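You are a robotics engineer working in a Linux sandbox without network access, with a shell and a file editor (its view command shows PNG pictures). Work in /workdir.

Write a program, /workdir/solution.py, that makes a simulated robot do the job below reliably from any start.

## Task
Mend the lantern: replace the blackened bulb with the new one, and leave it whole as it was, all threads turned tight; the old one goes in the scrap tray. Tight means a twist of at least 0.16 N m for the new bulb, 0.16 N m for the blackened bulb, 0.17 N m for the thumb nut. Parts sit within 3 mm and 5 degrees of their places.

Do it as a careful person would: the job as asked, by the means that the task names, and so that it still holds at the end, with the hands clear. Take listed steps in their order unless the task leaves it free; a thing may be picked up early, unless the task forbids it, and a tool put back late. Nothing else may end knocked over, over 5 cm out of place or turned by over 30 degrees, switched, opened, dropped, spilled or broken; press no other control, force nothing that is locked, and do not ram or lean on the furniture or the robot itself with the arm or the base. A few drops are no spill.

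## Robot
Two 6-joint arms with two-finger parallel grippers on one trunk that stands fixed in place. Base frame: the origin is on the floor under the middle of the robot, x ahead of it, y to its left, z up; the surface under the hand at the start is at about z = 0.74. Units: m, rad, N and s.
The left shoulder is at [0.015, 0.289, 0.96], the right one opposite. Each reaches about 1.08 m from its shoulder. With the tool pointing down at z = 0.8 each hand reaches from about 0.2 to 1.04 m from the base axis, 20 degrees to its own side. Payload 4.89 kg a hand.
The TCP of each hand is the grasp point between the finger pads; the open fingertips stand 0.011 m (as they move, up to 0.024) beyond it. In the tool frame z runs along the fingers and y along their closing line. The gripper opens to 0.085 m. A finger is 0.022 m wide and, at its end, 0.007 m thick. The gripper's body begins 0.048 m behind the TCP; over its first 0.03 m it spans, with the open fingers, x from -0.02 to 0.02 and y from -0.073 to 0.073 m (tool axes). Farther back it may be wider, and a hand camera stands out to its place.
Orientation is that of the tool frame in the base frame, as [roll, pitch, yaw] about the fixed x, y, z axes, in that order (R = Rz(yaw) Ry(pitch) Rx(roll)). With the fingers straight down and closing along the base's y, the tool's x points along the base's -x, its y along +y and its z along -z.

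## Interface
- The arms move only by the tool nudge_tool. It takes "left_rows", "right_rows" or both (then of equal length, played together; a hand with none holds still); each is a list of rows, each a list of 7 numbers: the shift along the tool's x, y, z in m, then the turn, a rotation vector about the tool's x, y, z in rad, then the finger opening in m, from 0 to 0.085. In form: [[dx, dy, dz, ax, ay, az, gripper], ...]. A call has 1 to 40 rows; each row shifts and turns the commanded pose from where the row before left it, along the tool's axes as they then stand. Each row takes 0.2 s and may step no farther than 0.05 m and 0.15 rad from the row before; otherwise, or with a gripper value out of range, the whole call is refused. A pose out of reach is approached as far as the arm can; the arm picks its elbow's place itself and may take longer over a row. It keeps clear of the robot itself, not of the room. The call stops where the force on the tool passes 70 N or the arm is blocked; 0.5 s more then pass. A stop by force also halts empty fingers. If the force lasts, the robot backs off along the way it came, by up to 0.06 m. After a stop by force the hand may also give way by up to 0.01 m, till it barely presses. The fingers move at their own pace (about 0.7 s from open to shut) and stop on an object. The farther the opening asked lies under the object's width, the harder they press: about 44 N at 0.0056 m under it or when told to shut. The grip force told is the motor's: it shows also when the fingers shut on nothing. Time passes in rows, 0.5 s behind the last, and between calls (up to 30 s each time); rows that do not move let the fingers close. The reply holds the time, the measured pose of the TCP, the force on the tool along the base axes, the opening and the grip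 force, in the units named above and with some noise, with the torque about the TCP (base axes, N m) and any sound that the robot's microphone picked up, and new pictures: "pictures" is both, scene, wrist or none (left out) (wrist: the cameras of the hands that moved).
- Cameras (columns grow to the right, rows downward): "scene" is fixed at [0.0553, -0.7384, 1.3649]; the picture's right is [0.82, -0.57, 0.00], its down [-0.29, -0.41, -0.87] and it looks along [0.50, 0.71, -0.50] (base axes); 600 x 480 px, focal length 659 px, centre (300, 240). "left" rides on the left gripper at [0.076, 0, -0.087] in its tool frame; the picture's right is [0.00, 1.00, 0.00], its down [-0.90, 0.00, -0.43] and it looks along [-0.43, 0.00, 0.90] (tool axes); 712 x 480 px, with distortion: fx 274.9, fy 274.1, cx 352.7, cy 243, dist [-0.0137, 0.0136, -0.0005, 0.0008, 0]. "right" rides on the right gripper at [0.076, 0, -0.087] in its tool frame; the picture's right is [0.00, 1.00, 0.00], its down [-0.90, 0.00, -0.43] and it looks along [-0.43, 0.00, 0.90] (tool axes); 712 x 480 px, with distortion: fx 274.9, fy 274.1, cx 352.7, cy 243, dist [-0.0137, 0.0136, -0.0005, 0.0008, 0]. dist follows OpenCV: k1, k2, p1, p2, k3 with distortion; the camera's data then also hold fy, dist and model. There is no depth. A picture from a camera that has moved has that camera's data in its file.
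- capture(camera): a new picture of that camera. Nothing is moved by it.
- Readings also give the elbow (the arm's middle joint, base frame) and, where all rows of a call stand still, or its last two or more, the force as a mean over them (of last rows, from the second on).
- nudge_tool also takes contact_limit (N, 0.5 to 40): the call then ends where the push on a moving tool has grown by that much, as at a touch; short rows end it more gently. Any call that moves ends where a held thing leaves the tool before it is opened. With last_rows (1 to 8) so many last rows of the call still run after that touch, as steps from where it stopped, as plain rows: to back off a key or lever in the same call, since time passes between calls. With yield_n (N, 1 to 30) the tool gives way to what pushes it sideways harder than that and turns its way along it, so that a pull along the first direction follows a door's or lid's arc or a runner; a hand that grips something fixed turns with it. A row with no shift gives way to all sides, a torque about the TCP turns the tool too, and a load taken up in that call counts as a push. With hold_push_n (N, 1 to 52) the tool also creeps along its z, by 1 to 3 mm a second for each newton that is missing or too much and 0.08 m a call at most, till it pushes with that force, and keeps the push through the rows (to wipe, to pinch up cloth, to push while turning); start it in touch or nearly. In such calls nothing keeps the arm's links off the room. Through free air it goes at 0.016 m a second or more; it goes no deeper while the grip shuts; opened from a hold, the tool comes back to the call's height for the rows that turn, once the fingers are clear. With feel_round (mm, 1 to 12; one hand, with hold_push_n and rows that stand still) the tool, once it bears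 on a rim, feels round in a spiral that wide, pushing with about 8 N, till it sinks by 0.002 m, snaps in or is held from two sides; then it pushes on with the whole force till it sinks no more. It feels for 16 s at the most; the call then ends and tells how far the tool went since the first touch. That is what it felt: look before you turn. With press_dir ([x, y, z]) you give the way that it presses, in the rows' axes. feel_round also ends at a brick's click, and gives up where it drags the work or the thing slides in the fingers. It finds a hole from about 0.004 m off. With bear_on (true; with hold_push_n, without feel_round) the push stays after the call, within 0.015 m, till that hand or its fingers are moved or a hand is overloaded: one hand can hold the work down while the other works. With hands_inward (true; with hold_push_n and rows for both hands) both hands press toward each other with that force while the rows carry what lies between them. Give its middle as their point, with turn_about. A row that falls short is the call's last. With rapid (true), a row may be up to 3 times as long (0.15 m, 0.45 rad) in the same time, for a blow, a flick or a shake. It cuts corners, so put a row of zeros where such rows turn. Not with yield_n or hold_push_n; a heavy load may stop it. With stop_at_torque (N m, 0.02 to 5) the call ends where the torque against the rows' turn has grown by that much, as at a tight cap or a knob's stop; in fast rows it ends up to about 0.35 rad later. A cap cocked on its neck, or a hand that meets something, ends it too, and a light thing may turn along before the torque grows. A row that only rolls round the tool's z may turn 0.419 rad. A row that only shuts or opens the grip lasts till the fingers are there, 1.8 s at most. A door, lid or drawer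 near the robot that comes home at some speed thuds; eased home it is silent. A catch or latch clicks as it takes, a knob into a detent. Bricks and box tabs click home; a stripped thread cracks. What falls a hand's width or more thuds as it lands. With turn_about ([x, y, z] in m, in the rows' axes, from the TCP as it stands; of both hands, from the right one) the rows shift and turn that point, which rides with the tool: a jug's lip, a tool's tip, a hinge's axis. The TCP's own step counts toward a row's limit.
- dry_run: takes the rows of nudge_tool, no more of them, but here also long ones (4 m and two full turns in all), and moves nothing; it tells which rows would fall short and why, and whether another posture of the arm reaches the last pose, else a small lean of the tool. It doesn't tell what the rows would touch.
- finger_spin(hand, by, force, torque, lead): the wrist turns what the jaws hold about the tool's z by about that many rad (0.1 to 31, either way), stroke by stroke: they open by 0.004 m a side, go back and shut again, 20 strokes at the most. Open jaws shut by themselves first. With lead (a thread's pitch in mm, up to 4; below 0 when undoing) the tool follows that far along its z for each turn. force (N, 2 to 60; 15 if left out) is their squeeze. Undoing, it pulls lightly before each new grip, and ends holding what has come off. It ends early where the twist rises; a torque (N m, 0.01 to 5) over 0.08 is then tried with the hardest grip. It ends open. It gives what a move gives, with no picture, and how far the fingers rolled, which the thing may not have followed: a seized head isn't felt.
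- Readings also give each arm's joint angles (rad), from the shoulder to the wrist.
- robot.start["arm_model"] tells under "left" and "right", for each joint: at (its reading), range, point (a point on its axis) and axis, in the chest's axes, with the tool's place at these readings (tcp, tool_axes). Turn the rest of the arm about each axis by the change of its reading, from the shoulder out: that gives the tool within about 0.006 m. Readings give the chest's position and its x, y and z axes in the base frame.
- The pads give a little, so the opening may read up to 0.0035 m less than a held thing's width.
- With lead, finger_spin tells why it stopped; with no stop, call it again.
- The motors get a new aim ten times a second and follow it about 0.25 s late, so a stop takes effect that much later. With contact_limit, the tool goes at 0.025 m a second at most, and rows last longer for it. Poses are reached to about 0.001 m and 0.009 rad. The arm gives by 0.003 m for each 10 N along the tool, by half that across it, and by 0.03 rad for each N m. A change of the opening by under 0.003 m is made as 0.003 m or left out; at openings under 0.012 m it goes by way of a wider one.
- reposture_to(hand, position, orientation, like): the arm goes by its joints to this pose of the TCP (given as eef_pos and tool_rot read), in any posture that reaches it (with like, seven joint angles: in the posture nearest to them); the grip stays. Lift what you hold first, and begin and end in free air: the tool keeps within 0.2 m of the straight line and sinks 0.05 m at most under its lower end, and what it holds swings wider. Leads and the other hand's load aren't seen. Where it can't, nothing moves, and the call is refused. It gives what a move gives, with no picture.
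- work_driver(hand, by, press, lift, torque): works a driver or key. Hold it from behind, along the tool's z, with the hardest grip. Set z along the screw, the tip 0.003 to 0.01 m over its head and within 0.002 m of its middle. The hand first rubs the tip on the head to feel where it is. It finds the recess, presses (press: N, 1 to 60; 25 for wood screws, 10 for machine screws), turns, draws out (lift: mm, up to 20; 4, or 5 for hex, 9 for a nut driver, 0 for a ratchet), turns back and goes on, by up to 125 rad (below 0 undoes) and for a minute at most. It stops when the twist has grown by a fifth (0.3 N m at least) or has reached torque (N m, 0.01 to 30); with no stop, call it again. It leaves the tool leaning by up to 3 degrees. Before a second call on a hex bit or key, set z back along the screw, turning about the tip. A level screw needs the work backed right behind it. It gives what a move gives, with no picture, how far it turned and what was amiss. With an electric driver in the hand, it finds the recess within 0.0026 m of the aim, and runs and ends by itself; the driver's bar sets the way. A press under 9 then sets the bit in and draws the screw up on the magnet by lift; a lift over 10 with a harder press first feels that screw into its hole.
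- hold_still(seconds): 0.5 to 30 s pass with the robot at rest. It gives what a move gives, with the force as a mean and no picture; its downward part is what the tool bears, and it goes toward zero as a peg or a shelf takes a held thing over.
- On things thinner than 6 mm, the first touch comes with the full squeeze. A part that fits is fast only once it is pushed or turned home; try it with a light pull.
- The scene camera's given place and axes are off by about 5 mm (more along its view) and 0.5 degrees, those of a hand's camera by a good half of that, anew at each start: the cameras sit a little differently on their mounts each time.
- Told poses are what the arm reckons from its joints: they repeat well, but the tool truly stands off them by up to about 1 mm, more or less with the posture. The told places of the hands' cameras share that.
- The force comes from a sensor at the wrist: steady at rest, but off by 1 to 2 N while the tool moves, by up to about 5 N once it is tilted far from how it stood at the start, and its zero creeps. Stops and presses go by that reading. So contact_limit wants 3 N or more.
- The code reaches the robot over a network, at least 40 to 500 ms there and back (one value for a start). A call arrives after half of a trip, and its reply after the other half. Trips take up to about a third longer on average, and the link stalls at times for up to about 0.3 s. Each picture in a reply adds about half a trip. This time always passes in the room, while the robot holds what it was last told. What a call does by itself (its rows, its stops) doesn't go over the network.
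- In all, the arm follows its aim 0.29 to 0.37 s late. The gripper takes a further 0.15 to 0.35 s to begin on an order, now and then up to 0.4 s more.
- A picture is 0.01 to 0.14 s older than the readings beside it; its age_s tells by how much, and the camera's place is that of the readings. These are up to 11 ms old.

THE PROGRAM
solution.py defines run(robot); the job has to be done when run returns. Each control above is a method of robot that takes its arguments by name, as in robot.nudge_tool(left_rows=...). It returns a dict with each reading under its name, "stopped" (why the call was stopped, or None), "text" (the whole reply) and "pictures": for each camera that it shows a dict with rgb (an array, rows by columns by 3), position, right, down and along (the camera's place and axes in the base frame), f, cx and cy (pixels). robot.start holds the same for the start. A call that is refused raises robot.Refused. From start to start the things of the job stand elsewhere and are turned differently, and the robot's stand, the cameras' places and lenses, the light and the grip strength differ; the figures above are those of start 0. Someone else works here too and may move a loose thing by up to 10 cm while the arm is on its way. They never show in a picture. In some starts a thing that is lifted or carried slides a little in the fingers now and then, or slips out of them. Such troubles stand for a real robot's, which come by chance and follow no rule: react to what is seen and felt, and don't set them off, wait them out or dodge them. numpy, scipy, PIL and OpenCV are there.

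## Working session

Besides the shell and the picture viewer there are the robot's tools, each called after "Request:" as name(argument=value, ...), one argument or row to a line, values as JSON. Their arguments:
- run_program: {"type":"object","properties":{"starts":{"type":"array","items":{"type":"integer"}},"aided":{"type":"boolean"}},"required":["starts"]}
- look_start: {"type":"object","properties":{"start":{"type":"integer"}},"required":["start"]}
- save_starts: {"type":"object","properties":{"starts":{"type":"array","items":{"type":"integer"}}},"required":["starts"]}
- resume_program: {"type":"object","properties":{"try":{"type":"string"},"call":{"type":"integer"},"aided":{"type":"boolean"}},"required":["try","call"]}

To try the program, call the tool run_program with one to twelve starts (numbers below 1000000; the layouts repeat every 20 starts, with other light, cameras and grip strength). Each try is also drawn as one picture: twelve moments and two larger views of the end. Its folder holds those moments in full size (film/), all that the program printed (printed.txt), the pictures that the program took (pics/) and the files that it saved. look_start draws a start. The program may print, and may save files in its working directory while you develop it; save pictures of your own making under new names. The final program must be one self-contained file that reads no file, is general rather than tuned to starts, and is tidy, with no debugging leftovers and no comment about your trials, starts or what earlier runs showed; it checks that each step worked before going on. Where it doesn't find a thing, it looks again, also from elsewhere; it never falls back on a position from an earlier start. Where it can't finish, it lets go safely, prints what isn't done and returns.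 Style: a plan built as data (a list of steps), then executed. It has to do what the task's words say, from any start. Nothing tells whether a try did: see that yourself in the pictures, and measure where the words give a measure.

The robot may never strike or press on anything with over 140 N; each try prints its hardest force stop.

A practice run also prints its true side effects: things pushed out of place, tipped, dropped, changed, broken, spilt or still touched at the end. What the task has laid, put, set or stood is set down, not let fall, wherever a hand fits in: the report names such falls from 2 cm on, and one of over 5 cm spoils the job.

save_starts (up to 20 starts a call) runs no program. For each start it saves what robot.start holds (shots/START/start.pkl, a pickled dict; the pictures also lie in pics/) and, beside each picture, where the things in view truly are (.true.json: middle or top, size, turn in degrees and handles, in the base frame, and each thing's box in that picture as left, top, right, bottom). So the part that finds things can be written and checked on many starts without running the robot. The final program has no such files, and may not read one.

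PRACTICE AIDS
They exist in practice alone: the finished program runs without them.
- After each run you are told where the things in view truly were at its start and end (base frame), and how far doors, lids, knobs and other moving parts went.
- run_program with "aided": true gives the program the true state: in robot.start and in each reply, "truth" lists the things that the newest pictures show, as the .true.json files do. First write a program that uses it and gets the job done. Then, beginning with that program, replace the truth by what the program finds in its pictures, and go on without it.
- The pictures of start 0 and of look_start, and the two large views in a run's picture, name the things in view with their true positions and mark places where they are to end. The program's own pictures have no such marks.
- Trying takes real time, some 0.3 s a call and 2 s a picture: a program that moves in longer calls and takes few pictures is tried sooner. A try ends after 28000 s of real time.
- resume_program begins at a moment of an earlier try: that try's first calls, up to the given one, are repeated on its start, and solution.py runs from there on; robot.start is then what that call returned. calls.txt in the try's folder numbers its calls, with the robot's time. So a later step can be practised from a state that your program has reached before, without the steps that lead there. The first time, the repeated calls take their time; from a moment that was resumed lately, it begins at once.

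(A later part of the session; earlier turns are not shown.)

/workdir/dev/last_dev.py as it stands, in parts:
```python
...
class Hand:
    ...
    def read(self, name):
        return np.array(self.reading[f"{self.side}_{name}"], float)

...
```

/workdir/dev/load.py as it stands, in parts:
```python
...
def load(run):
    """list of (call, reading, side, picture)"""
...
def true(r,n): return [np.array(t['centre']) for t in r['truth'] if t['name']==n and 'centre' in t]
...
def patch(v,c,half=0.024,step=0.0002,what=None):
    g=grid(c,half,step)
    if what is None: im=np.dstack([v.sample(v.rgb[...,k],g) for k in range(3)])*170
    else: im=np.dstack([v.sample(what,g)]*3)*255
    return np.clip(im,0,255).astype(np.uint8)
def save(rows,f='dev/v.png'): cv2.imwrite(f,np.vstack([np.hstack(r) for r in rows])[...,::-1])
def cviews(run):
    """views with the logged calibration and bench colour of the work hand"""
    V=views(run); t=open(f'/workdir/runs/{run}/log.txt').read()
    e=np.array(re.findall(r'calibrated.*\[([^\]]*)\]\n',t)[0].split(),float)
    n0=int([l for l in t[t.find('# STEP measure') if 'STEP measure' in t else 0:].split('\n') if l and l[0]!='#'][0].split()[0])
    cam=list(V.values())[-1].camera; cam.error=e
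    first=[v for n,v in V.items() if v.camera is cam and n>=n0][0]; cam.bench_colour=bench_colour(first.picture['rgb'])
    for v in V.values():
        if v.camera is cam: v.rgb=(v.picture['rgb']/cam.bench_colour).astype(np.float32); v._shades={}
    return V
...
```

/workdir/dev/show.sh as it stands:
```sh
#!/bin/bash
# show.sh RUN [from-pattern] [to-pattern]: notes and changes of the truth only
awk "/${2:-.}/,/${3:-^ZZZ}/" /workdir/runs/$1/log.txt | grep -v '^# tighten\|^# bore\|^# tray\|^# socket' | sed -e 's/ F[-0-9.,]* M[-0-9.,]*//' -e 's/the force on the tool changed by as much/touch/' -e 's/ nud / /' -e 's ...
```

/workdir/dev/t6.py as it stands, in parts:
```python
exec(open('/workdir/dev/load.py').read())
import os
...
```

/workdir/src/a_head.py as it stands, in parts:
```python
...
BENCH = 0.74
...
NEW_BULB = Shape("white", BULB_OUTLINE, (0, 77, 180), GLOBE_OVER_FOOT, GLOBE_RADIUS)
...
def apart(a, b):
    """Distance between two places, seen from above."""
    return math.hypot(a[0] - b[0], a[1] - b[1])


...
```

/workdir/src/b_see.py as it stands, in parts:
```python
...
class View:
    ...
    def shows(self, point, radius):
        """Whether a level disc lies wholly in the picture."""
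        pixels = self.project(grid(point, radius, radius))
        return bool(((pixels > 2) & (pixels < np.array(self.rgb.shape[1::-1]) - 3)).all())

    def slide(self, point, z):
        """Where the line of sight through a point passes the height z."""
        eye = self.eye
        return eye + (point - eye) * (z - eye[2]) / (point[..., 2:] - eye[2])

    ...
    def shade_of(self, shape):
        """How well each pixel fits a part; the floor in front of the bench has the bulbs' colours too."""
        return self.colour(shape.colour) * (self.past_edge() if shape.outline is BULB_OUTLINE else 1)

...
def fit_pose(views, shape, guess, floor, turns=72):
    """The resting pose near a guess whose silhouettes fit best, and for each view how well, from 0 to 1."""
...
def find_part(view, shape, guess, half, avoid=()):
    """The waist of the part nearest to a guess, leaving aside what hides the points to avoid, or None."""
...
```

Request:
run_program(
  starts=[160,163,164,169,170,171,172,173],
  aided=true,
)

```text
start 160: the program ran to its end; ended at 1315 s after 755 calls; force stops 0; side effects: none; picture: runs/028_start160/film.png
truly, at the start (base frame, m): caged glass middle [0.563, -0.06, 0.824], turned -90.0 degrees; new bulb middle [0.392, -0.011, 0.781], turned -73.0 degrees; thumb nut middle [0.563, 0.002, 0.782], turned -90.0 degrees; thumb nut middle [0.563, -0.122, 0.782], turned -90.0 degrees; blackened bulb middle [0.563, -0.06, 0.807], turned -90.0 degrees; scrap tray top [0.528, -0.23, 0.744], turned 90.0 degrees; blue bus bar middle [0.588, -0.435, 0.747], turned 0.0 degrees; brown bus bar middle [0.588, -0.395, 0.747], turned 0.0 degrees; socket lid middle [0.672, 0.245, 0.794], turned to -0.0 degrees (shut 0.0, open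 115.0); green bus bar middle [0.588, -0.355, 0.747], turned 0.0 degrees; strip gland middle [0.528, -0.487, 0.752], turned -180.0 degrees; cartridge fuse middle [0.733, -0.41, 0.76], turned -90.0 degrees; fuse block middle [0.733, -0.41, 0.747], turned -90.0 degrees; green sample socket middle [0.668, 0.245, 0.768], turned -90.0 degrees; terminal block middle [0.523, -0.565, 0.747], turned -90.0 degrees; scrap tray middle [0.528, -0.23, 0.757], turned -90.0 degrees
truly, at the end (base frame, m): caged glass middle [0.562, -0.06, 0.824], turned -90.0 degrees; new bulb middle [0.563, -0.06, 0.807], turned 118.0 degrees; thumb nut middle [0.563, 0.002, 0.782], turned -47.0 degrees; thumb nut middle [0.563, -0.122, 0.782], turned -51.0 degrees; blackened bulb middle [0.507, -0.248, 0.764], turned 122.0 degrees; scrap tray top [0.528, -0.238, 0.744], turned 90.0 degrees; brown mailer left front ear middle [0.406, 0.584, 0.741], turned to -0.0 degrees (shut 90.0, open 0.0); brown mailer left outer wall middle [0.493, 0.598, 0.741], turned to -0.0 degrees (shut 90.0, open 0.0); brown mailer left wall top middle [0.493, 0.636, 0.741], turned to 0.0 degrees (shut 90.0, open 0.0); brown mailer front wall middle [0.405, 0.47, 0.741], turned to 0.0 degrees (shut 90.0, open 0.0); brown mailer left inner wall middle [0.493, 0.673, 0.741], turned to 0.0 degrees (shut 90.0, open 0.0); brown mailer middle [0.493, 0.47, 0.741], turned -90.0 degrees; brown mailer left back ear middle [0.58, 0.584, 0.741], turned to 0.0 degrees (shut 90.0, open 0.0); bulb holder middle [0.401, -0.039, 0.75], turned -73.0 degrees; brown mailer back wall middle [0.582, 0.47, 0.741], turned to -0.0 degrees (shut 90.0, open 0.0); brown mailer right front ear middle [0.406, 0.356, 0.741], turned to -0.0 degrees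 (shut 90.0, open 0.0)
truly, parts that move: socket lid turns from 0 (shut) to 115 (open) degrees: -0 at the start, -0 to -0 on the way, -0 at the end; brown mailer left front ear turns from 90 (shut) to 0 (open) degrees: -0 at the start, -0 to -0 on the way, -0 at the end; brown mailer front wall turns from 90 (shut) to 0 (open) degrees: 0 at the start, 0 to 0 on the way, 0 at the end; brown mailer left outer wall turns from 90 (shut) to 0 (open) degrees: -0 at the start, -0 to -0 on the way, -0 at the end; brown mailer left wall top turns from 90 (shut) to 0 (open) degrees: 0 at the start, 0 to 0 on the way, 0 at the end; brown mailer left inner wall turns from 90 (shut) to 0 (open) degrees: 0 at the start, 0 to 0 on the way, 0 at the end; brown mailer left back ear turns from 90 (shut) to 0 (open) degrees: 0 at the start, 0 to 0 on the way, 0 at the end; brown mailer right front ear turns from 90 (shut) to 0 (open) degrees: -0 at the start, -0 to -0 on the way, -0 at the end
Trying to put the blackened bulb in the tray: test drop
Trying to see that the blackened bulb is in the tray: the hand met something at the blackened bulb
Trying to see that the blackened bulb is in the tray: the hand met something at the blackened bulb
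Trying to see that the blackened bulb is in the tray: the hand met something at the blackened bulb
Trying to screw the new bulb in: test drop
Trying to put the cage on: test drop
The lantern is mended.

start 163: the program ran to its end; ended at 1485 s after 812 calls; force stops 0; side effects: none; picture: runs/028_start163/film.png
truly, at the start (base frame, m): caged glass middle [0.613, -0.06, 0.824], turned -90.0 degrees; new bulb middle [0.479, 0.027, 0.781], turned -80.0 degrees; thumb nut middle [0.613, 0.002, 0.782], turned -90.0 degrees; thumb nut middle [0.613, -0.122, 0.782], turned -90.0 degrees; blackened bulb middle [0.613, -0.06, 0.807], turned -90.0 degrees; scrap tray top [0.578, -0.23, 0.744], turned 90.0 degrees; scrap tray middle [0.578, -0.23, 0.757], turned -90.0 degrees; green bus bar middle [0.638, -0.355, 0.747], turned 0.0 degrees; brown bus bar middle [0.638, -0.395, 0.747], turned 0.0 degrees; socket lid middle [0.722, 0.245, 0.794], turned to -0.0 degrees (shut 0.0, open 115.0); blue bus bar middle [0.638, -0.435, 0.747], turned 0.0 degrees; strip gland middle [0.578, -0.487, 0.752], turned -180.0 degrees; brown mailer right inner wall middle [0.543, 0.267, 0.741], turned to 0.0 degrees (shut 90.0, open 0.0); green sample socket middle [0.718, 0.245, 0.768], turned -90.0 degrees; brown mailer right wall top middle [0.543, 0.304, 0.741], turned to 0.0 degrees (shut 90.0, open 0.0); brown mailer right outer wall middle [0.543, 0.342, 0.741], turned to -0.0 degrees (shut 90.0, open 0.0)
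truly, at the end (base frame, m): caged glass middle [0.612, -0.059, 0.824], turned -90.0 degrees; new bulb middle [0.613, -0.06, 0.807], turned 151.0 degrees; thumb nut middle [0.613, 0.002, 0.782], turned -109.0 degrees; thumb nut middle [0.613, -0.122, 0.782], turned -50.0 degrees; blackened bulb middle [0.576, -0.216, 0.763], turned 97.0 degrees; scrap tray top [0.578, -0.22, 0.744], turned 90.0 degrees; brown mailer left front ear middle [0.456, 0.584, 0.741], turned to -0.0 degrees (shut 90.0, open 0.0); brown mailer front wall middle [0.455, 0.47, 0.741], turned to 0.0 degrees (shut 90.0, open 0.0); brown mailer left outer wall middle [0.543, 0.598, 0.741], turned to -0.0 degrees (shut 90.0, open 0.0); brown mailer left wall top middle [0.543, 0.636, 0.741], turned to 0.0 degrees (shut 90.0, open 0.0); brown mailer left inner wall middle [0.543, 0.673, 0.741], turned to 0.0 degrees (shut 90.0, open 0.0); brown mailer middle [0.543, 0.47, 0.741], turned -90.0 degrees; bulb holder middle [0.483, -0.002, 0.75], turned -79.0 degrees; brown mailer left back ear middle [0.63, 0.584, 0.741], turned to 0.0 degrees (shut 90.0, open 0.0); brown mailer right front ear middle [0.456, 0.356, 0.741], turned to -0.0 degrees (shut 90.0, open 0.0); brown mailer back wall middle [0.632, 0.47, 0.741], turned to -0.0 degrees (shut 90.0, open 0.0)
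truly, parts that move: socket lid turns from 0 (shut) to 115 (open) degrees: -0 at the start, -0 to -0 on the way, -0 at the end; brown mailer right inner wall turns from 90 (shut) to 0 (open) degrees: 0 at the start, 0 to 0 on the way, 0 at the end; brown mailer right wall top turns from 90 (shut) to 0 (open) degrees: 0 at the start, 0 to 0 on the way, 0 at the end; brown mailer right outer wall turns from 90 (shut) to 0 (open) degrees: -0 at the start, -0 to -0 on the way, -0 at the end; brown mailer left front ear turns from 90 (shut) to 0 (open) degrees: -0 at the start, -0 to -0 on the way, -0 at the end; brown mailer left outer wall turns from 90 (shut) to 0 (open) degrees: -0 at the start, -0 to -0 on the way, -0 at the end; brown mailer left wall top turns from 90 (shut) to 0 (open) degrees: 0 at the start, 0 to 0 on the way, 0 at the end; brown mailer front wall turns from 90 (shut) to 0 (open) degrees: 0 at the start, 0 to 0 on the way, 0 at the end
Trying to take the cage off: test drop
Trying to put the blackened bulb in the tray: test drop
Trying to see that the blackened bulb is in the tray: the hand met something at the blackened bulb
Trying to see that the blackened bulb is in the tray: the hand did not get to where it was sent
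Trying to back off: the hand did not get to where it was sent
Trying to see that the blackened bulb is in the tray: the hand did not get to where it was sent
Trying to back off: the hand did not get to where it was sent
Trying to see that the blackened bulb is in the tray: the hand did not get to where it was sent
Trying to set aside what is held: the hand did not get to where it was sent
Trying to set aside what is held: the hand did not get to where it was sent
Trying to set aside what is held: the hand did not get to where it was sent
Trying to screw the new bulb in: test drop
Trying to screw the new bulb in: the hand met something at the new bulb
The lantern is mended.

start 164: the program ran to its end; ended at 1279 s after 656 calls; force stops 0; side effects: none; picture: runs/028_start164/film.png
truly, at the start (base frame, m): caged glass middle [0.613, 0.04, 0.824], turned -90.0 degrees; new bulb middle [0.441, 0.047, 0.781], turned -103.0 degrees; thumb nut middle [0.613, 0.102, 0.782], turned -90.0 degrees; thumb nut middle [0.613, -0.022, 0.782], turned -90.0 degrees; blackened bulb middle [0.613, 0.04, 0.807], turned -90.0 degrees; scrap tray top [0.578, -0.13, 0.744], turned 90.0 degrees; scrap tray middle [0.578, -0.13, 0.757], turned -90.0 degrees; green bus bar middle [0.638, -0.255, 0.747], turned 0.0 degrees; brown bus bar middle [0.638, -0.295, 0.747], turned 0.0 degrees; bulb holder middle [0.434, 0.018, 0.75], turned -103.0 degrees; blue bus bar middle [0.638, -0.335, 0.747], turned 0.0 degrees; strip gland middle [0.578, -0.387, 0.752], turned -180.0 degrees; socket lid middle [0.722, 0.345, 0.794], turned to -0.0 degrees (shut 0.0, open 115.0); brown mailer right inner wall middle [0.543, 0.367, 0.741], turned to 0.0 degrees (shut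 90.0, open 0.0); lantern leaflet middle [0.779, 0.055, 0.873], turned -87.0 degrees; brown mailer right wall top middle [0.543, 0.404, 0.741], turned to 0.0 degrees (shut 90.0, open 0.0)
truly, at the end (base frame, m): caged glass middle [0.613, 0.039, 0.824], turned -89.0 degrees; new bulb middle [0.613, 0.04, 0.807], turned 166.0 degrees; thumb nut middle [0.613, 0.102, 0.782], turned -41.0 degrees; thumb nut middle [0.613, -0.022, 0.782], turned -44.0 degrees; blackened bulb middle [0.569, -0.147, 0.763], turned 23.0 degrees; scrap tray top [0.571, -0.142, 0.744], turned 90.0 degrees; rocker switch middle [0.573, -0.52, 0.753], turned -90.0 degrees; bulb holder middle [0.434, 0.018, 0.75], turned -103.0 degrees; terminal block middle [0.573, -0.465, 0.747], turned -90.0 degrees; lantern leaflet middle [0.779, 0.055, 0.873], turned -87.0 degrees; strip base middle [0.668, -0.535, 0.769], turned -90.0 degrees; strip gland middle [0.578, -0.387, 0.752], turned -180.0 degrees; scrap tray middle [0.571, -0.142, 0.757], turned -90.0 degrees; neutral bar middle [0.563, -0.925, 0.751], turned -90.0 degrees; blue bus bar middle [0.638, -0.335, 0.747], turned 0.0 degrees
truly, parts that move: socket lid turns from 0 (shut) to 115 (open) degrees: -0 at the start, -0 to -0 on the way, -0 at the end; brown mailer right inner wall turns from 90 (shut) to 0 (open) degrees: 0 at the start, 0 to 0 on the way, 0 at the end; brown mailer right wall top turns from 90 (shut) to 0 (open) degrees: 0 at the start, 0 to 0 on the way, 0 at the end; brown mailer right outer wall turns from 90 (shut) to 0 (open) degrees: -0 at the start, -0 to -0 on the way, -0 at the end; brown mailer right back ear turns from 90 (shut) to 0 (open) degrees: 0 at the start, 0 to 0 on the way, 0 at the end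; brown mailer right front ear turns from 90 (shut) to 0 (open) degrees: -0 at the start, -0 to -0 on the way, -0 at the end; brown mailer right lid wing turns from 90 (shut) to 0 (open) degrees: 0 at the start, 0 to 0 on the way, 0 at the end
Trying to put the blackened bulb in the tray: test drop
Trying to see that the blackened bulb is in the tray: the hand met something at the blackened bulb
Trying to screw the new bulb in: test drop
Trying to screw the left nut on: the nut is not where it was
The lantern is mended.

start 169: the program ran to its end; ended at 1362 s after 674 calls; force stops 0; side effects: none; picture: runs/028_start169/film.png
truly, at the start (base frame, m): caged glass middle [0.613, 0.04, 0.824], turned -90.0 degrees; new bulb middle [0.455, 0.095, 0.781], turned -96.0 degrees; thumb nut middle [0.613, 0.102, 0.782], turned -90.0 degrees; thumb nut middle [0.613, -0.022, 0.782], turned -90.0 degrees; blackened bulb middle [0.613, 0.04, 0.807], turned -90.0 degrees; scrap tray top [0.578, -0.13, 0.744], turned 90.0 degrees; scrap tray middle [0.578, -0.13, 0.757], turned -90.0 degrees; socket lid middle [0.722, 0.345, 0.794], turned to -0.0 degrees (shut 0.0, open 115.0); green bus bar middle [0.638, -0.255, 0.747], turned 0.0 degrees; green sample socket middle [0.718, 0.345, 0.768], turned -90.0 degrees; brown mailer right inner wall middle [0.543, 0.367, 0.741], turned to 0.0 degrees (shut 90.0, open 0.0); brown bus bar middle [0.638, -0.295, 0.747], turned 0.0 degrees; lantern leaflet middle [0.795, 0.067, 0.873], turned -93.0 degrees; brown mailer right wall top middle [0.543, 0.404, 0.741], turned to 0.0 degrees (shut 90.0, open 0.0); bulb holder middle [0.452, 0.065, 0.75], turned -96.0 degrees; blue bus bar middle [0.638,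 -0.335, 0.747], turned 0.0 degrees
truly, at the end (base frame, m): caged glass middle [0.612, 0.039, 0.824], turned -90.0 degrees; new bulb middle [0.613, 0.04, 0.807], turned 155.0 degrees; thumb nut middle [0.613, 0.102, 0.782], turned -49.0 degrees; thumb nut middle [0.613, -0.022, 0.782], turned -54.0 degrees; blackened bulb middle [0.572, -0.12, 0.763], turned 119.0 degrees; scrap tray top [0.576, -0.123, 0.744], turned 90.0 degrees; rocker switch middle [0.573, -0.52, 0.753], turned -90.0 degrees; bulb holder middle [0.452, 0.065, 0.75], turned -96.0 degrees; terminal block middle [0.573, -0.465, 0.747], turned -90.0 degrees; scrap tray middle [0.576, -0.123, 0.757], turned -90.0 degrees; lantern leaflet middle [0.795, 0.067, 0.873], turned -93.0 degrees; strip base middle [0.668, -0.535, 0.769], turned -90.0 degrees; strip gland middle [0.578, -0.387, 0.752], turned -180.0 degrees; neutral bar middle [0.563, -0.925, 0.751], turned -90.0 degrees; blue bus bar middle [0.638, -0.335, 0.747], turned 0.0 degrees
truly, parts that move: socket lid turns from 0 (shut) to 115 (open) degrees: -0 at the start, -0 to -0 on the way, -0 at the end; brown mailer right inner wall turns from 90 (shut) to 0 (open) degrees: 0 at the start, 0 to 0 on the way, 0 at the end; brown mailer right wall top turns from 90 (shut) to 0 (open) degrees: 0 at the start, 0 to 0 on the way, 0 at the end; brown mailer right outer wall turns from 90 (shut) to 0 (open) degrees: -0 at the start, -0 to -0 on the way, -0 at the end; brown mailer right back ear turns from 90 (shut) to 0 (open) degrees: 0 at the start, 0 to 0 on the way, 0 at the end; brown mailer right front ear turns from 90 (shut) to 0 (open) degrees: -0 at the start, -0 to -0 on the way, -0 at the end; brown mailer right lid wing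 turns from 90 (shut) to 0 (open) degrees: 0 at the start, 0 to 0 on the way, 0 at the end
Trying to put the blackened bulb in the tray: test drop
Trying to see that the blackened bulb is in the tray: the hand met something at the blackened bulb
Trying to see that the blackened bulb is in the tray: the hand met something at the blackened bulb
Trying to screw the new bulb in: test drop
The lantern is mended.

start 170: the program ran to its end; ended at 1676 s after 850 calls; force stops 0; side effects: st green was pushed out of place; cl scrap was pushed out of place; picture: runs/028_start170/film.png
truly, at the start (base frame, m): caged glass middle [0.613, 0.04, 0.824], turned -90.0 degrees; new bulb middle [0.494, 0.129, 0.781], turned -103.0 degrees; thumb nut middle [0.613, 0.102, 0.782], turned -90.0 degrees; thumb nut middle [0.613, -0.022, 0.782], turned -90.0 degrees; blackened bulb middle [0.613, 0.04, 0.807], turned -90.0 degrees; scrap tray top [0.65, -0.113, 0.744], turned -89.0 degrees; socket lid middle [0.722, 0.345, 0.794], turned to -0.0 degrees (shut 0.0, open 115.0); green bus bar middle [0.638, -0.255, 0.747], turned 0.0 degrees; brown bus bar middle [0.638, -0.295, 0.747], turned 0.0 degrees; green sample socket middle [0.718, 0.345, 0.768], turned -90.0 degrees; blue bus bar middle [0.638, -0.335, 0.747], turned 0.0 degrees; scrap tray middle [0.65, -0.113, 0.757], turned 91.0 degrees; strip gland middle [0.578, -0.387, 0.752], turned -180.0 degrees; brown mailer right inner wall middle [0.543, 0.367, 0.741], turned to 0.0 degrees (shut 90.0, open 0.0); brown mailer right wall top middle [0.543, 0.404, 0.741], turned to 0.0 degrees (shut 90.0, open 0.0); brown mailer right back ear middle [0.63, 0.456, 0.741], turned to 0.0 degrees (shut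 90.0, open 0.0)
truly, at the end (base frame, m): caged glass middle [0.612, 0.039, 0.824], turned -90.0 degrees; new bulb middle [0.613, 0.04, 0.807], turned -151.0 degrees; thumb nut middle [0.613, 0.102, 0.782], turned -71.0 degrees; thumb nut middle [0.613, -0.022, 0.782], turned -39.0 degrees; blackened bulb middle [0.684, -0.237, 0.776], turned 158.0 degrees; scrap tray top [0.641, -0.263, 0.744], turned -89.0 degrees; scrap tray middle [0.641, -0.263, 0.757], turned 91.0 degrees; brown bus bar middle [0.634, -0.332, 0.747], turned -3.0 degrees; green bus bar middle [0.616, -0.325, 0.747], turned -3.0 degrees; blue bus bar middle [0.638, -0.339, 0.747], turned -3.0 degrees; cartridge fuse middle [0.783, -0.31, 0.76], turned -90.0 degrees; fuse block middle [0.783, -0.31, 0.747], turned -90.0 degrees; strip gland middle [0.578, -0.387, 0.752], turned -180.0 degrees; terminal block middle [0.573, -0.465, 0.747], turned -90.0 degrees; rocker switch middle [0.573, -0.52, 0.753], turned -90.0 degrees; strip base middle [0.668, -0.535, 0.769], turned -90.0 degrees
truly, parts that move: socket lid turns from 0 (shut) to 115 (open) degrees: -0 at the start, -0 to -0 on the way, -0 at the end; brown mailer right inner wall turns from 90 (shut) to 0 (open) degrees: 0 at the start, 0 to 0 on the way, 0 at the end; brown mailer right wall top turns from 90 (shut) to 0 (open) degrees: 0 at the start, 0 to 0 on the way, 0 at the end; brown mailer right back ear turns from 90 (shut) to 0 (open) degrees: 0 at the start, 0 to 0 on the way, 0 at the end; brown mailer right outer wall turns from 90 (shut) to 0 (open) degrees: -0 at the start, -0 to -0 on the way, -0 at the end; brown mailer right lid wing turns from 90 (shut) to 0 (open) degrees: 0 at the start, 0 to 0 on the way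, 0 at the end; brown mailer right front ear turns from 90 (shut) to 0 (open) degrees: -0 at the start, -0 to -0 on the way, -0 at the end
was sent
Trying to set aside what is held: the hand did not get to where it was sent
Trying to see that the blackened bulb is in the tray: the hand did not get to where it was sent
Trying to set aside what is held: the hand did not get to where it was sent
Trying to set aside what is held: the hand did not get to where it was sent
Trying to set aside what is held: the hand did not get to where it was sent
Trying to see that the blackened bulb is in the tray: the hand did not get to where it was sent
Trying to set aside what is held: the hand did not get to where it was sent
Trying to set aside what is held: the hand did not get to where it was sent
Trying to set aside what is held: the hand did not get to where it was sent
Trying to see that the blackened bulb is in the tray: the hand did not get to where it was sent
Trying to set aside what is held: the hand did not get to where it was sent
Trying to set aside what is held: the hand did not get to where it was sent
Trying to set aside what is held: the hand did not get to where it was sent
Trying to screw the new bulb in: test drop
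Trying to see that the blackened bulb is still in the tray: the hand did not get to where it was sent
Trying to set aside what is held: the hand did not get to where it was sent
Trying to set aside what is held: the hand did not get to where it was sent
Trying to set aside what is held: the hand did not get to where it was sent
Trying to see that the blackened bulb is still in the tray: the hand did not get to where it was sent
Trying to set aside what is held: the hand did not get to where it was sent
Trying to set aside what is held: the hand did not get to where it was sent
Trying to set aside what is held: the hand did not get to where it was sent
Trying to see that the blackened bulb is still in the tray: the hand did not get to where it was sent
Trying to set aside what is held: the hand did not get to where it was sent
Trying to set aside what is held: the hand did not get to where it was sent
Trying to set aside what is held: the hand did not get to where it was sent
Trying to see that the blackened bulb is still in the tray: the hand did not get to where it was sent
Trying to set aside what is held: the hand did not get to where it was sent
Trying to set aside what is held: the hand did not get to where it was sent
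Trying to set aside what is held: the hand did not get to where it was sent
Not done: see that the blackened bulb is still in the tray; draw the hand clear

start 171: the program ran to its end; ended at 1343 s after 743 calls; force stops 0; side effects: none; picture: runs/028_start171/film.png
truly, at the start (base frame, m): caged glass middle [0.613, 0.04, 0.824], turned -90.0 degrees; new bulb middle [0.508, 0.131, 0.781], turned -119.0 degrees; thumb nut middle [0.613, 0.102, 0.782], turned -90.0 degrees; thumb nut middle [0.613, -0.022, 0.782], turned -90.0 degrees; blackened bulb middle [0.613, 0.04, 0.807], turned -90.0 degrees; scrap tray top [0.578, -0.13, 0.744], turned 90.0 degrees; socket lid middle [0.722, 0.345, 0.794], turned to -0.0 degrees (shut 0.0, open 115.0); green sample socket middle [0.718, 0.345, 0.768], turned -90.0 degrees; green bus bar middle [0.638, -0.255, 0.747], turned 0.0 degrees; scrap tray middle [0.578, -0.13, 0.757], turned -90.0 degrees; brown bus bar middle [0.638, -0.295, 0.747], turned 0.0 degrees; brown mailer right inner wall middle [0.543, 0.367, 0.741], turned to 0.0 degrees (shut 90.0, open 0.0); brown mailer right wall top middle [0.543, 0.404, 0.741], turned to 0.0 degrees (shut 90.0, open 0.0); blue bus bar middle [0.638, -0.335, 0.747], turned 0.0 degrees; brown mailer right back ear middle [0.63, 0.456, 0.741], turned to 0.0 degrees (shut 90.0, open 0.0); brown mailer right outer wall middle [0.543, 0.442, 0.741], turned to -0.0 degrees (shut 90.0, open 0.0)
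truly, at the end (base frame, m): caged glass middle [0.613, 0.041, 0.824], turned -90.0 degrees; new bulb middle [0.613, 0.04, 0.807], turned 119.0 degrees; thumb nut middle [0.613, 0.102, 0.782], turned -91.0 degrees; thumb nut middle [0.613, -0.022, 0.782], turned -3.0 degrees; blackened bulb middle [0.577, -0.13, 0.781], turned 129.0 degrees; scrap tray top [0.578, -0.13, 0.744], turned 90.0 degrees; rocker switch middle [0.573, -0.52, 0.753], turned -90.0 degrees; bulb holder middle [0.493, 0.105, 0.75], turned -118.0 degrees; terminal block middle [0.573, -0.465, 0.747], turned -90.0 degrees; strip gland middle [0.578, -0.387, 0.752], turned -180.0 degrees; scrap tray middle [0.578, -0.13, 0.757], turned -90.0 degrees; strip base middle [0.668, -0.535, 0.769], turned -90.0 degrees; neutral bar middle [0.563, -0.925, 0.751], turned -90.0 degrees; blue bus bar middle [0.638, -0.335, 0.747], turned 0.0 degrees
truly, parts that move: socket lid turns from 0 (shut) to 115 (open) degrees: -0 at the start, -0 to -0 on the way, -0 at the end; brown mailer right inner wall turns from 90 (shut) to 0 (open) degrees: 0 at the start, 0 to 0 on the way, 0 at the end; brown mailer right wall top turns from 90 (shut) to 0 (open) degrees: 0 at the start, 0 to 0 on the way, 0 at the end; brown mailer right back ear turns from 90 (shut) to 0 (open) degrees: 0 at the start, 0 to 0 on the way, 0 at the end; brown mailer right outer wall turns from 90 (shut) to 0 (open) degrees: -0 at the start, -0 to -0 on the way, -0 at the end; brown mailer right lid wing turns from 90 (shut) to 0 (open) degrees: 0 at the start, 0 to 0 on the way, 0 at the end; brown mailer right front ear turns from 90 (shut) to 0 (open) degrees: -0 at the start, -0 to -0 on the way, -0 at the end; brown mailer back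 wall turns from 90 (shut) to 0 (open) degrees: -0 at the start, -0 to -0 on the way, -0 at the end
Trying to take the right nut off: stopped in row 2 (left hand): the held thing left the tool; the commanded pose is now the measured one
Trying to put the blackened bulb in the tray: test drop
Trying to screw the new bulb in: test drop
Trying to screw the new bulb in: the hand met something at the new bulb
Trying to screw the new bulb in: the hand met something at the new bulb
The lantern is mended.

start 172: the program ran to its end; ended at 1200 s after 532 calls; force stops 0; side effects: none; picture: runs/028_start172/film.png
truly, at the start (base frame, m): caged glass middle [0.663, -0.01, 0.824], turned -90.0 degrees; new bulb middle [0.504, 0.033, 0.781], turned -83.0 degrees; thumb nut middle [0.663, 0.052, 0.782], turned -90.0 degrees; thumb nut middle [0.663, -0.072, 0.782], turned -90.0 degrees; blackened bulb middle [0.663, -0.01, 0.807], turned -90.0 degrees; scrap tray top [0.628, -0.18, 0.744], turned 90.0 degrees; scrap tray middle [0.628, -0.18, 0.757], turned -90.0 degrees; green bus bar middle [0.688, -0.305, 0.747], turned 0.0 degrees; brown bus bar middle [0.688, -0.345, 0.747], turned 0.0 degrees; blue bus bar middle [0.688, -0.385, 0.747], turned 0.0 degrees; strip gland middle [0.628, -0.437, 0.752], turned -180.0 degrees; bulb holder middle [0.508, 0.003, 0.75], turned -83.0 degrees; cartridge fuse middle [0.833, -0.36, 0.76], turned -90.0 degrees; terminal block middle [0.623, -0.515, 0.747], turned -90.0 degrees; fuse block middle [0.833, -0.36, 0.747], turned -90.0 degrees; brown mailer right inner wall middle [0.593, 0.317, 0.741], turned to 0.0 degrees (shut 90.0, open 0.0)
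truly, at the end (base frame, m): caged glass middle [0.631, 0.15, 0.794], turned -91.0 degrees; new bulb middle [0.631, -0.002, 0.807], turned -21.0 degrees; thumb nut middle [0.555, 0.086, 0.747], turned 49.0 degrees; thumb nut middle [0.55, -0.094, 0.747], turned -147.0 degrees; blackened bulb middle [0.634, -0.176, 0.764], turned -112.0 degrees; scrap tray top [0.628, -0.18, 0.744], turned 90.0 degrees; brown bus bar middle [0.688, -0.345, 0.747], turned 0.0 degrees; green bus bar middle [0.688, -0.305, 0.747], turned 0.0 degrees; blue bus bar middle [0.688, -0.385, 0.747], turned 0.0 degrees; brown mailer left front ear middle [0.506, 0.634, 0.741], turned to -0.0 degrees (shut 90.0, open 0.0); strip gland middle [0.628, -0.437, 0.752], turned -180.0 degrees; scrap tray middle [0.628, -0.18, 0.757], turned -90.0 degrees; brown mailer front wall middle [0.505, 0.52, 0.741], turned to 0.0 degrees (shut 90.0, open 0.0); cartridge fuse middle [0.833, -0.36, 0.76], turned -90.0 degrees; fuse block middle [0.833, -0.36, 0.747], turned -90.0 degrees; brown mailer left outer wall middle [0.593, 0.648, 0.741], turned to -0.0 degrees (shut 90.0, open 0.0)
truly, parts that move: brown mailer right inner wall turns from 90 (shut) to 0 (open) degrees: 0 at the start, 0 to 0 on the way, 0 at the end; brown mailer left front ear turns from 90 (shut) to 0 (open) degrees: -0 at the start, -0 to -0 on the way, -0 at the end; brown mailer front wall turns from 90 (shut) to 0 (open) degrees: 0 at the start, 0 to 0 on the way, 0 at the end; brown mailer left outer wall turns from 90 (shut) to 0 (open) degrees: -0 at the start, -0 to -0 on the way, -0 at the end; brown mailer right front ear turns from 90 (shut) to 0 (open) degrees: -0 at the start, -0 to -0 on the way, -0 at the end;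 brown mailer left wall top turns from 90 (shut) to 0 (open) degrees: 0 at the start, 0 to 0 on the way, 0 at the end; brown mailer left inner wall turns from 90 (shut) to 0 (open) degrees: 0 at the start, 0 to 0 on the way, 0 at the end; brown mailer right outer wall turns from 90 (shut) to 0 (open) degrees: -0 at the start, -0 to -0 on the way, -0 at the end
Trying to put the blackened bulb in the tray: test drop
Trying to see that the blackened bulb is in the tray: stopped in row 2 (right hand): the held thing left the tool; the commanded pose is now the measured one
Trying to screw the new bulb in: test drop
Trying to screw the new bulb in: the new bulb is nowhere to be seen
Trying to screw the new bulb in: the new bulb is nowhere to be seen
Trying to screw the new bulb in: the new bulb is nowhere to be seen
Trying to screw the new bulb in: the new bulb is nowhere to be seen
Trying to screw the new bulb in: the new bulb is nowhere to be seen
Trying to screw the new bulb in: the new bulb is nowhere to be seen
Trying to screw the new bulb in: the new bulb is nowhere to be seen
Not done: screw the new bulb in; put the cage on; screw the left nut on; screw the right nut on; see that the blackened bulb is still in the tray; draw the hand clear

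start 173: the program ran to its end; ended at 1231 s after 657 calls; force stops 0; side effects: none; picture: runs/028_start173/film.png
truly, at the start (base frame, m): caged glass middle [0.563, 0.04, 0.824], turned -90.0 degrees; new bulb middle [0.386, 0.05, 0.781], turned -99.0 degrees; thumb nut middle [0.563, 0.102, 0.782], turned -90.0 degrees; thumb nut middle [0.563, -0.022, 0.782], turned -90.0 degrees; blackened bulb middle [0.563, 0.04, 0.807], turned -90.0 degrees; scrap tray top [0.528, -0.13, 0.744], turned 90.0 degrees; socket lid middle [0.672, 0.345, 0.794], turned to -0.0 degrees (shut 0.0, open 115.0); green sample socket middle [0.668, 0.345, 0.768], turned -90.0 degrees; brown mailer right inner wall middle [0.493, 0.367, 0.741], turned to 0.0 degrees (shut 90.0, open 0.0); brown mailer right lid wing middle [0.668, 0.462, 0.741], turned to 0.0 degrees (shut 90.0, open 0.0); brown mailer right back ear middle [0.58, 0.456, 0.741], turned to 0.0 degrees (shut 90.0, open 0.0); brown mailer right wall top middle [0.493, 0.404, 0.741], turned to 0.0 degrees (shut 90.0, open 0.0); scrap tray middle [0.528, -0.13, 0.757], turned -90.0 degrees; brown mailer right outer wall middle [0.493, 0.442, 0.741], turned to -0.0 degrees (shut 90.0, open 0.0); lantern leaflet middle [0.828, 0.036, 0.873], turned -96.0 degrees; green bus bar middle [0.588, -0.255, 0.747], turned 0.0 degrees
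truly, at the end (base frame, m): caged glass middle [0.563, 0.04, 0.824], turned -90.0 degrees; new bulb middle [0.563, 0.04, 0.807], turned 161.0 degrees; thumb nut middle [0.563, 0.102, 0.782], turned -129.0 degrees; thumb nut middle [0.563, -0.022, 0.782], turned -50.0 degrees; blackened bulb middle [0.533, -0.12, 0.763], turned 140.0 degrees; scrap tray top [0.528, -0.13, 0.744], turned 90.0 degrees; rocker switch middle [0.523, -0.52, 0.753], turned -90.0 degrees; terminal block middle [0.523, -0.465, 0.747], turned -90.0 degrees; bulb holder middle [0.381, 0.02, 0.75], turned -99.0 degrees; strip base middle [0.618, -0.535, 0.769], turned -90.0 degrees; strip gland middle [0.528, -0.387, 0.752], turned -180.0 degrees; scrap tray middle [0.528, -0.13, 0.757], turned -90.0 degrees; strip hood middle [0.733, -0.535, 0.759], turned -90.0 degrees; neutral bar middle [0.513, -0.925, 0.751], turned -90.0 degrees; blue bus bar middle [0.588, -0.335, 0.747], turned 0.0 degrees; earth bar middle [0.563, -0.925, 0.751], turned -90.0 degrees
truly, parts that move: socket lid turns from 0 (shut) to 115 (open) degrees: -0 at the start, -0 to -0 on the way, -0 at the end; brown mailer right inner wall turns from 90 (shut) to 0 (open) degrees: 0 at the start, 0 to 0 on the way, 0 at the end; brown mailer right lid wing turns from 90 (shut) to 0 (open) degrees: 0 at the start, 0 to 0 on the way, 0 at the end; brown mailer right back ear turns from 90 (shut) to 0 (open) degrees: 0 at the start, 0 to 0 on the way, 0 at the end; brown mailer right wall top turns from 90 (shut) to 0 (open) degrees: 0 at the start, 0 to 0 on the way, 0 at the end; brown mailer right outer wall turns from 90 (shut) to 0 (open) degrees: -0 at the start, -0 to -0 on the way, -0 at the end; brown mailer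 right front ear turns from 90 (shut) to 0 (open) degrees: -0 at the start, -0 to -0 on the way, -0 at the end
Trying to put the blackened bulb in the tray: test drop
Trying to screw the new bulb in: test drop
The lantern is mended.
```

```bash
cd /workdir && cp dev/v3/solution.py solution.py; W=190 dev/show.sh 028_start170 'DROP at' | grep -v '^# dark globe' | head -34; echo; awk '/DROP at/{c++} c==1' runs/028_start170/log.txt | grep -v '^# dark globe\|^# tray' | grep -n 'did not get' -m1 -B8 | sed -e 's/ M[-0-9.,]*//' | cut -c1-160
```

```text
# DROP at [ 691. -112. 927.]
# TROUBLE put the blackened bulb in the tray : test drop
# STEP put the blackened bulb in the tray
# STEP see that the blackened bulb is in the tray
# dark bulb [675.087 -92.280 768.855] [0.002 0.002 0.004 0.004]
# grip ((0.058), Grip(position=array([ 0.675, -0.092, 0.781]), yaw=(0.349), pitch=-0.0, turn=0.0, opening=0.063))
250 t566 675.9,-91.7,781.8 y0.35 w0.046 g41.5 O(685,-90,774,172,119) T(670,-122,757,110,0)
251 t568 contact=12 675.5,-91.3,810.7 y0.35 w0.046 g41.7 O(685,-90,803,172,119) T(670,-122,786,110,0)
252 t570 675.7,-91.3,927.5 y0.35 w0.046 g41.6 O(685,-90,920,172,119) T(670,-122,903,110,0)
253 t572 691.0,-115.6,928.4 y0.00 w0.046 g41.6 O(700,-117,921,152,120) T(675,-143,904,90,0)
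255 t574 696.8,-157.7,927.9 y0.00 w0.046 g41.6 O(706,-159,920,152,120) T(681,-185,904,90,0)
256 t575 697.6,-157.7,927.9 y0.00 w0.046 g41.8 O(707,-159,920,152,120) T(682,-185,904,90,0)
257 t577 725.8,-189.2,927.7 y-0.00 w0.046 g41.8 O(735,-191,920,151,120) T(710,-216,904,89,1)
# TROUBLE see that the blackened bulb is in the tray : the hand did not get to where it was sent
259 t580 contact=12 723.7,-187.0,942.6 y-0.00 w0.046 g41.6 O(733,-189,934,151,120) T(708,-214,918,90,1)
# TROUBLE set aside what is held : the hand did not get to where it was sent
261 t582 contact=12 721.7,-185.9,956.2 y-0.00 w0.046 g42.3 O(731,-188,948,151,121) T(706,-213,932,90,2)
# TROUBLE set aside what is held : the hand did not get to where it was sent
263 t584 contact=12 721.2,-185.1,964.5 y-0.00 w0.046 g41.6 O(730,-187,957,151,121) T(706,-213,940,90,2)
# TROUBLE set aside what is held : the hand did not get to where it was sent
264 t593 contact=4 721.8,-184.9,793.3 y-0.00 w0.046 g41.8 STOP touch O(731,-187,785,150,121) T(706,-213,770,90,2)
265 t594 contact=4 721.5,-185.6,792.1 y-0.00 w0.046 g41.5 STOP touch O(731,-187,784,150,120) T(706,-213,769,89,3)
266 t595 721.5,-185.6,791.0 y-0.00 w0.056 g0.0 O(733,-186,775,133,112) T(706,-213,765,90,9)
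# STEP see that the blackened bulb is in the tray
# dark bulb [ 718.074 -187.387 770.728] [0. 0. 0.001 0.001]
# grip ((0.115), Grip(position=array([ 0.718, -0.187, 0.783]), yaw=(0.0), pitch=-0.0, turn=0.0, opening=0.063))
281 t627 718.7,-187.6,785.3 y0.00 w0.047 g42.1 O(735,-189,779,135,113) T(708,-216,766,90,8)
282 t629 contact=12 718.2,-187.1,812.7 y0.00 w0.046 g41.3 O(734,-188,807,138,113) T(707,-215,790,90,3)
283 t631 718.2,-186.7,927.2 y0.00 w0.046 g41.7 O(734,-188,922,140,113) T(707,-214,903,90,3)
284 t632 677.4,-179.3,928.7 y0.00 w0.046 g41.5 O(693,-181,924,141,113) T(667,-207,904,90,2)
285 t634 677.3,-179.5,928.6 y0.00 w0.046 g41.6 O(693,-181,924,142,113)
286 t635 665.6,-190.5,927.7 y0.00 w0.046 g41.9 O(681,-192,923,143,113) T(655,-218,903,90,2)
288 t637 684.4,-227.2,927.4 y0.00 w0.046 g42.0 O(700,-228,923,144,113) T(674,-255,903,90,2)
# TROUBLE see that the blackened bulb is in the tray : the hand did not get to where it was sent

30-250 t566 nud  675.9,-91.7,781.8 y0.35 F0.4,0.5,3.6 w0.0461 g41.5  O(685,-90,774,172,119) T(670,-122,757,110,0)
31-251 t568 nud contact=12 675.5,-91.3,810.7 y0.35 F0.3,1.0,-0.5 w0.0461 g41.7  O(685,-90,803,172,119) T(670,-122,786,110,0)
32-252 t570 nud  675.7,-91.3,927.5 y0.35 F0.9,0.9,-0.3 w0.0461 g41.6  O(685,-90,920,172,119) T(670,-122,903,110,0)
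33-253 t572 nud  691.0,-115.6,928.4 y0.00 F0.4,1.3,0.0 w0.0461 g41.6  O(700,-117,921,152,120) T(675,-143,904,90,0)
34-254 t573 nud  691.1,-115.4,928.4 y0.00 F0.4,1.2,-0.1 w0.0461 g41.8  T(676,-143,904,90,0)
35-255 t574 nud  696.8,-157.7,927.9 y0.00 F0.3,1.0,0.0 w0.0461 g41.6  O(706,-159,920,152,120) T(681,-185,904,90,0)
36-256 t575 nud  697.6,-157.7,927.9 y0.00 F0.2,1.0,-0.2 w0.0461 g41.8  O(707,-159,920,152,120) T(682,-185,904,90,0)
37-257 t577 nud  725.8,-189.2,927.7 y-0.00 F0.7,0.7,-0.7 w0.0461 g41.8  O(735,-191,920,151,120) T(710,-216,904,89,1)
38:# TROUBLE see that the blackened bulb is in the tray : the hand did not get to where it was sent
```

```bash
cd /workdir && for s in 160 163 164 169 172; do echo == $s; awk '/STEP see that the blackened bulb is in/,/STEP screw/' runs/028_start$s/log.txt | grep '^# \(grip\|dark bulb\|TROUBLE\)\|STOP\|T(' | sed -e 's/ M[-0-9.,]*//' -e 's/np.float64//g' -e 's/\(\.[0-9][0-9][0-9]\)[0-9]*/\1/g' -e 's/the force on the tool changed by as much/touch/' -e 's/see that the blackened bulb is in the tray//' -e 's/Grip(position=array//' -e 's/, pitch.*//' | tr -s ' ' | cut -c1-130 | grep -v 'back off' | head -11; done
```

```text
== 160
# dark bulb [ 731.128 -131.106 769.041] [0.002 0.004 0.002 0.004]
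# grip ((0.110), ([ 0.731, -0.131, 0.781]), yaw=(0.0)
# TROUBLE : the hand met something at the blackened bulb
# dark bulb [ 752.535 -118.65 763.581] [0.001 0.004 0.001 0.004]
# grip ((0.183), ([ 0.752, -0.118, 0.776]), yaw=(-0.785)
281 t556 nud contact=6 752.9,-118.7,785.7 y-0.79 F-2.6,-0.7,2.5 w0.063 g0.4 STOP touch
# TROUBLE : the hand met something at the blackened bulb
# dark bulb [ 753.101 -118.811 764.658] [0. 0.005 0.001 0.005]
# grip ((0.185), ([ 0.753, -0.118, 0.777]), yaw=(0.785)
298 t584 nud contact=6 752.9,-118.4,785.2 y0.79 F-0.8,-0.3,2.1 w0.063 g0.7 STOP touch O(745,-114,760,35,77)
299 t585 nud contact=6 753.1,-118.5,784.9 y0.79 F-0.6,-0.2,4.0 w0.063 g0.5 STOP touch
== 163
# dark bulb [743.929 148.905 756.008] [0.002 0.002 0.001 0.002]
# grip ((0.118), ([0.743, 0.148, 0.768]), yaw=(0.523)
281 t576 nud contact=6 744.4,149.4,784.3 y0.52 F-1.0,0.7,1.6 w0.062 g0.5 STOP touch O(753,142,760,67,77)
282 t578 nud contact=6 744.7,148.9,783.8 y0.52 F-1.1,0.3,2.3 w0.063 g0.1 STOP touch
# TROUBLE : the hand met something at the blackened bulb
# dark bulb [757.043 165.348 755.399] [0.003 0.002 0.001 0.002]
# grip ((0.174), ([0.757 , 0.165, 0.767]), yaw=(-0.698)
# TROUBLE : the hand did not get to where it was sent
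# dark bulb [759.190 166.939 751.946] [0.002 0.003 0.001 0. ]
# grip ((0.188), ([0.759, 0.166, 0.764]), yaw=(-0.698)
# TROUBLE : the hand did not get to where it was sent
== 164
# dark bulb [ 552.866 -130.048 767.303] [0.001 0.001 0.001 0.001]
# grip ((0.061), ([ 0.552, -0.13 , 0.779]), yaw=(-1.047)
249 t555 nud contact=6 552.6,-130.2,792.8 y-1.04 F-1.2,0.2,1.7 w0.063 g1.0 STOP touch O(544,-118,764,22,77)
250 t557 nud contact=6 552.7,-130.1,792.6 y-1.04 F-0.7,-0.6,1.5 w0.063 g0.5 STOP touch
# TROUBLE : the hand met something at the blackened bulb
252 t559 nud 552.3,-130.0,791.7 y-1.04 F-1.3,0.3,-0.4 w0.072 g0.0 O(544,-118,764,21,77) T(577,-130,757,-90,0)
# dark bulb [ 552.067 -129.875 767.875] [0.001 0. 0. 0.001]
# grip ((0.069), ([ 0.552, -0.129, 0.780]), yaw=(0.0)
266 t586 nud contact=6 550.9,-129.5,780.3 y-0.00 F-1.6,0.7,-0.4 w0.063 g0.1 O(544,-119,764,16,77) T(575,-131,757,-89,0)
267 t588 nud 551.1,-129.6,780.4 y-0.00 F-1.8,0.5,2.4 w0.046 g43.4 O(543,-124,763,20,78) T(570,-131,757,-88,0)
268 t590 nud contact=12 550.8,-129.5,810.1 y-0.00 F-1.3,0.4,-1.8 w0.046 g43.8 O(542,-124,793,20,78) T(570,-131,757,-87,0)
== 169
# dark bulb [ 578.484 -114.772 764.441] [0.003 0.002 0.004 0.001]
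# grip ((0.061), ([ 0.578, -0.114, 0.776]), yaw=(-0.087)
249 t578 nud contact=6 578.8,-114.6,793.0 y-0.08 F0.6,-1.0,2.0 w0.063 g0.1 STOP touch O(567,-114,764,58,77) T(576,-131,757,-91,0)
250 t579 nud contact=6 578.8,-114.5,792.9 y-0.08 F0.6,-1.0,1.8 w0.063 g0.0 STOP touch
# TROUBLE : the hand met something at the blackened bulb
# dark bulb [ 579.140 -114.947 763.060] [0.003 0.002 0.004 0.001]
# grip ((0.077), ([ 0.579, -0.114, 0.775]), yaw=(1.047)
266 t610 nud contact=6 579.5,-114.0,789.1 y1.04 F0.5,-0.3,2.2 w0.063 g1.0 STOP touch O(567,-114,764,57,77)
267 t612 nud contact=6 579.3,-114.1,789.1 y1.04 F0.9,-0.7,1.5 w0.063 g0.6 STOP touch O(567,-114,764,58,77)
# TROUBLE : the hand met something at the blackened bulb
269 t614 nud 579.1,-114.0,788.3 y1.04 F0.6,-0.9,0.4 w0.072 g0.2 O(562,-130,764,65,77) T(575,-130,757,-91,0)
== 172
# dark bulb [806.979 -26.724 769.556] [0.003 0.003 0.003 0.003]
# grip ((0.093), ([ 0.807 , -0.026, 0.782 ]), yaw=(0.0)
263 t655 nud contact=12 807.5,-26.6,812.4 y0.01 F0.1,0.3,0.3 w0.0 g31.6 STOP the held thing left the tool; the comman O(797,-46,76
# TROUBLE : stopped in row 2 (right hand): the held thing left the tool; the commanded pose is now the measured one
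# dark bulb [803.141 -40.856 768.229] [0.002 0.003 0.002 0.004]
# grip ((0.087), ([ 0.803, -0.040, 0.780]), yaw=(0.785)
287 t707 nud contact=4 642.3,-179.5,784.6 y-0.00 F0.1,0.3,1.5 w0.044 g42.0 STOP touch O(635,-179,763,-106,78)
288 t709 nud contact=4 642.2,-179.5,784.6 y-0.00 F-0.1,0.2,1.8 w0.044 g41.6 STOP touch
```

```bash
cd /workdir; W=120 dev/show.sh 026_start136 'TROUBLE put the blackened' 'STEP screw' | cut -c1-110| head -14; awk '/DROP at/{c++} c==2' runs/028_start172/log.txt | grep '^# pose' | head -3; cat > dev/t9.py <<'E'
exec(open('/workdir/dev/load.py').read())
N=[]; note=lambda *a:N.append(a)
run='028_start172'
V=cviews(run); t=open(f'runs/{run}/log.txt').read().split('\n')
i=[k for k,l in enumerate(t) if 'DROP at' in l][1]; after=int([l for l in t[:i] if l[0]!='#'][-1].split()[0])
c=np.array([.631,-.002,.8215]); vs=[V[k] for k in V if k>after+2 and apart(V[k].eye,c)<0.17 and V[k].shows(c,0.02)][:7]
for v in vs: print((v.eye-c).round(2), find_part(v,NEW_BULB,v.eye,0.13), fit_pose([v],NEW_BULB,v.slide(c,.7625),BENCH,12)[1])
save([[patch(v,c,0.07,0.001) for v in vs],[patch(v,c,0.07,0.001,v.shade_of(NEW_BULB)) for v in vs]])
import os
for s in range(20):
    T=json.load(open(glob.glob(f'shots/{s}/pics/*scene*.true.json')[0])); T=T if isinstance(T,list) else T.get('things',T)
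    g=lambda n:[np.array(t['centre']) for t in T if t['name']==n and 'centre' in t]
    L=g('caged glass')[0]; p=np.array([.015,.289 if L[1]>.015 else -.289,0]); print(s,[round(apart(x[0],p),2) for x in (g('scrap tray'),g('new bulb')) if x],end=' ')
E
python dev/t9.py
```

```text
# TROUBLE put the blackened bulb in the tray : test drop
# STEP put the blackened bulb in the tray
# pose [ 553.635 -229.825 795.5 ] 0.744 0 -180 [0.767 0.698 0.668 0.690]
# free 0.0
# grip ((0.015), Grip(position=array([ 0.553, -0.229, 0.808 ]), yaw=(0.0), pitch=-0.0, turn=0.0, opening=0.063
271 t598 553.4,-229.9,808.2 y0.00 w0.044 g32.3 O(553,-230,781,81,0)
272 t600 contact=12 553.5,-230.0,837.8 y0.00 w0.044 g32.3 O(553,-230,811,81,0)
273 t602 553.8,-230.1,927.4 y0.00 w0.044 g32.9 O(553,-230,900,81,0)
274 t603 569.4,-230.0,928.1 y0.00 w0.044 g32.8 O(569,-230,901,81,0)
275 t604 569.4,-230.1,928.0 y0.00 w0.044 g32.9 O(568,-230,901,81,0)
276 t606 528.3,-229.5,928.3 y0.00 w0.044 g32.6 O(527,-230,901,81,1)
277 t608 528.6,-230.0,837.9 y-0.00 w0.044 g32.5 O(528,-230,811,81,1)
278 t610 contact=4 528.4,-230.3,808.2 y-0.00 w0.044 g33.3 STOP touch O(528,-230,781,81,1)
279 t611 contact=4 528.4,-230.3,808.2 y-0.00 w0.044 g32.9 STOP touch O(528,-230,781,80,1)
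[ 0.03 -0.01  0.23] None [0.53]
[-0.14 -0.01  0.34] None [0.63]
[-0.   -0.01  0.25] None [0.53]
[-0.12 -0.01  0.25] None [0.57]
[-0.05  0.15  0.24] None [0.59]
[ 0.04 -0.01  0.22] None [0.51]
[-0.14 -0.01  0.34] None [0.6]
0 [0.52, 0.47] 1 [0.74, 0.59] 2 [0.75, 0.56] 3 [0.57, 0.56] 4 [0.49] 5 [0.67, 0.5] 6 [0.7, 0.49] 7 [0.68, 0.49] 8 [0.72, 0.52] 9 [0.7, 0.48] 10 [0.75, 0.51] 11 [0.7, 0.52] 12 [0.59] 13 [0.66, 0.44] 14 [0.6] 15 [0.57, 0.48] 16 [0.52, 0.52] 17 [0.67, 0.48] 18 [0.52, 0.55] 19 [0.6, 0.39] 
```

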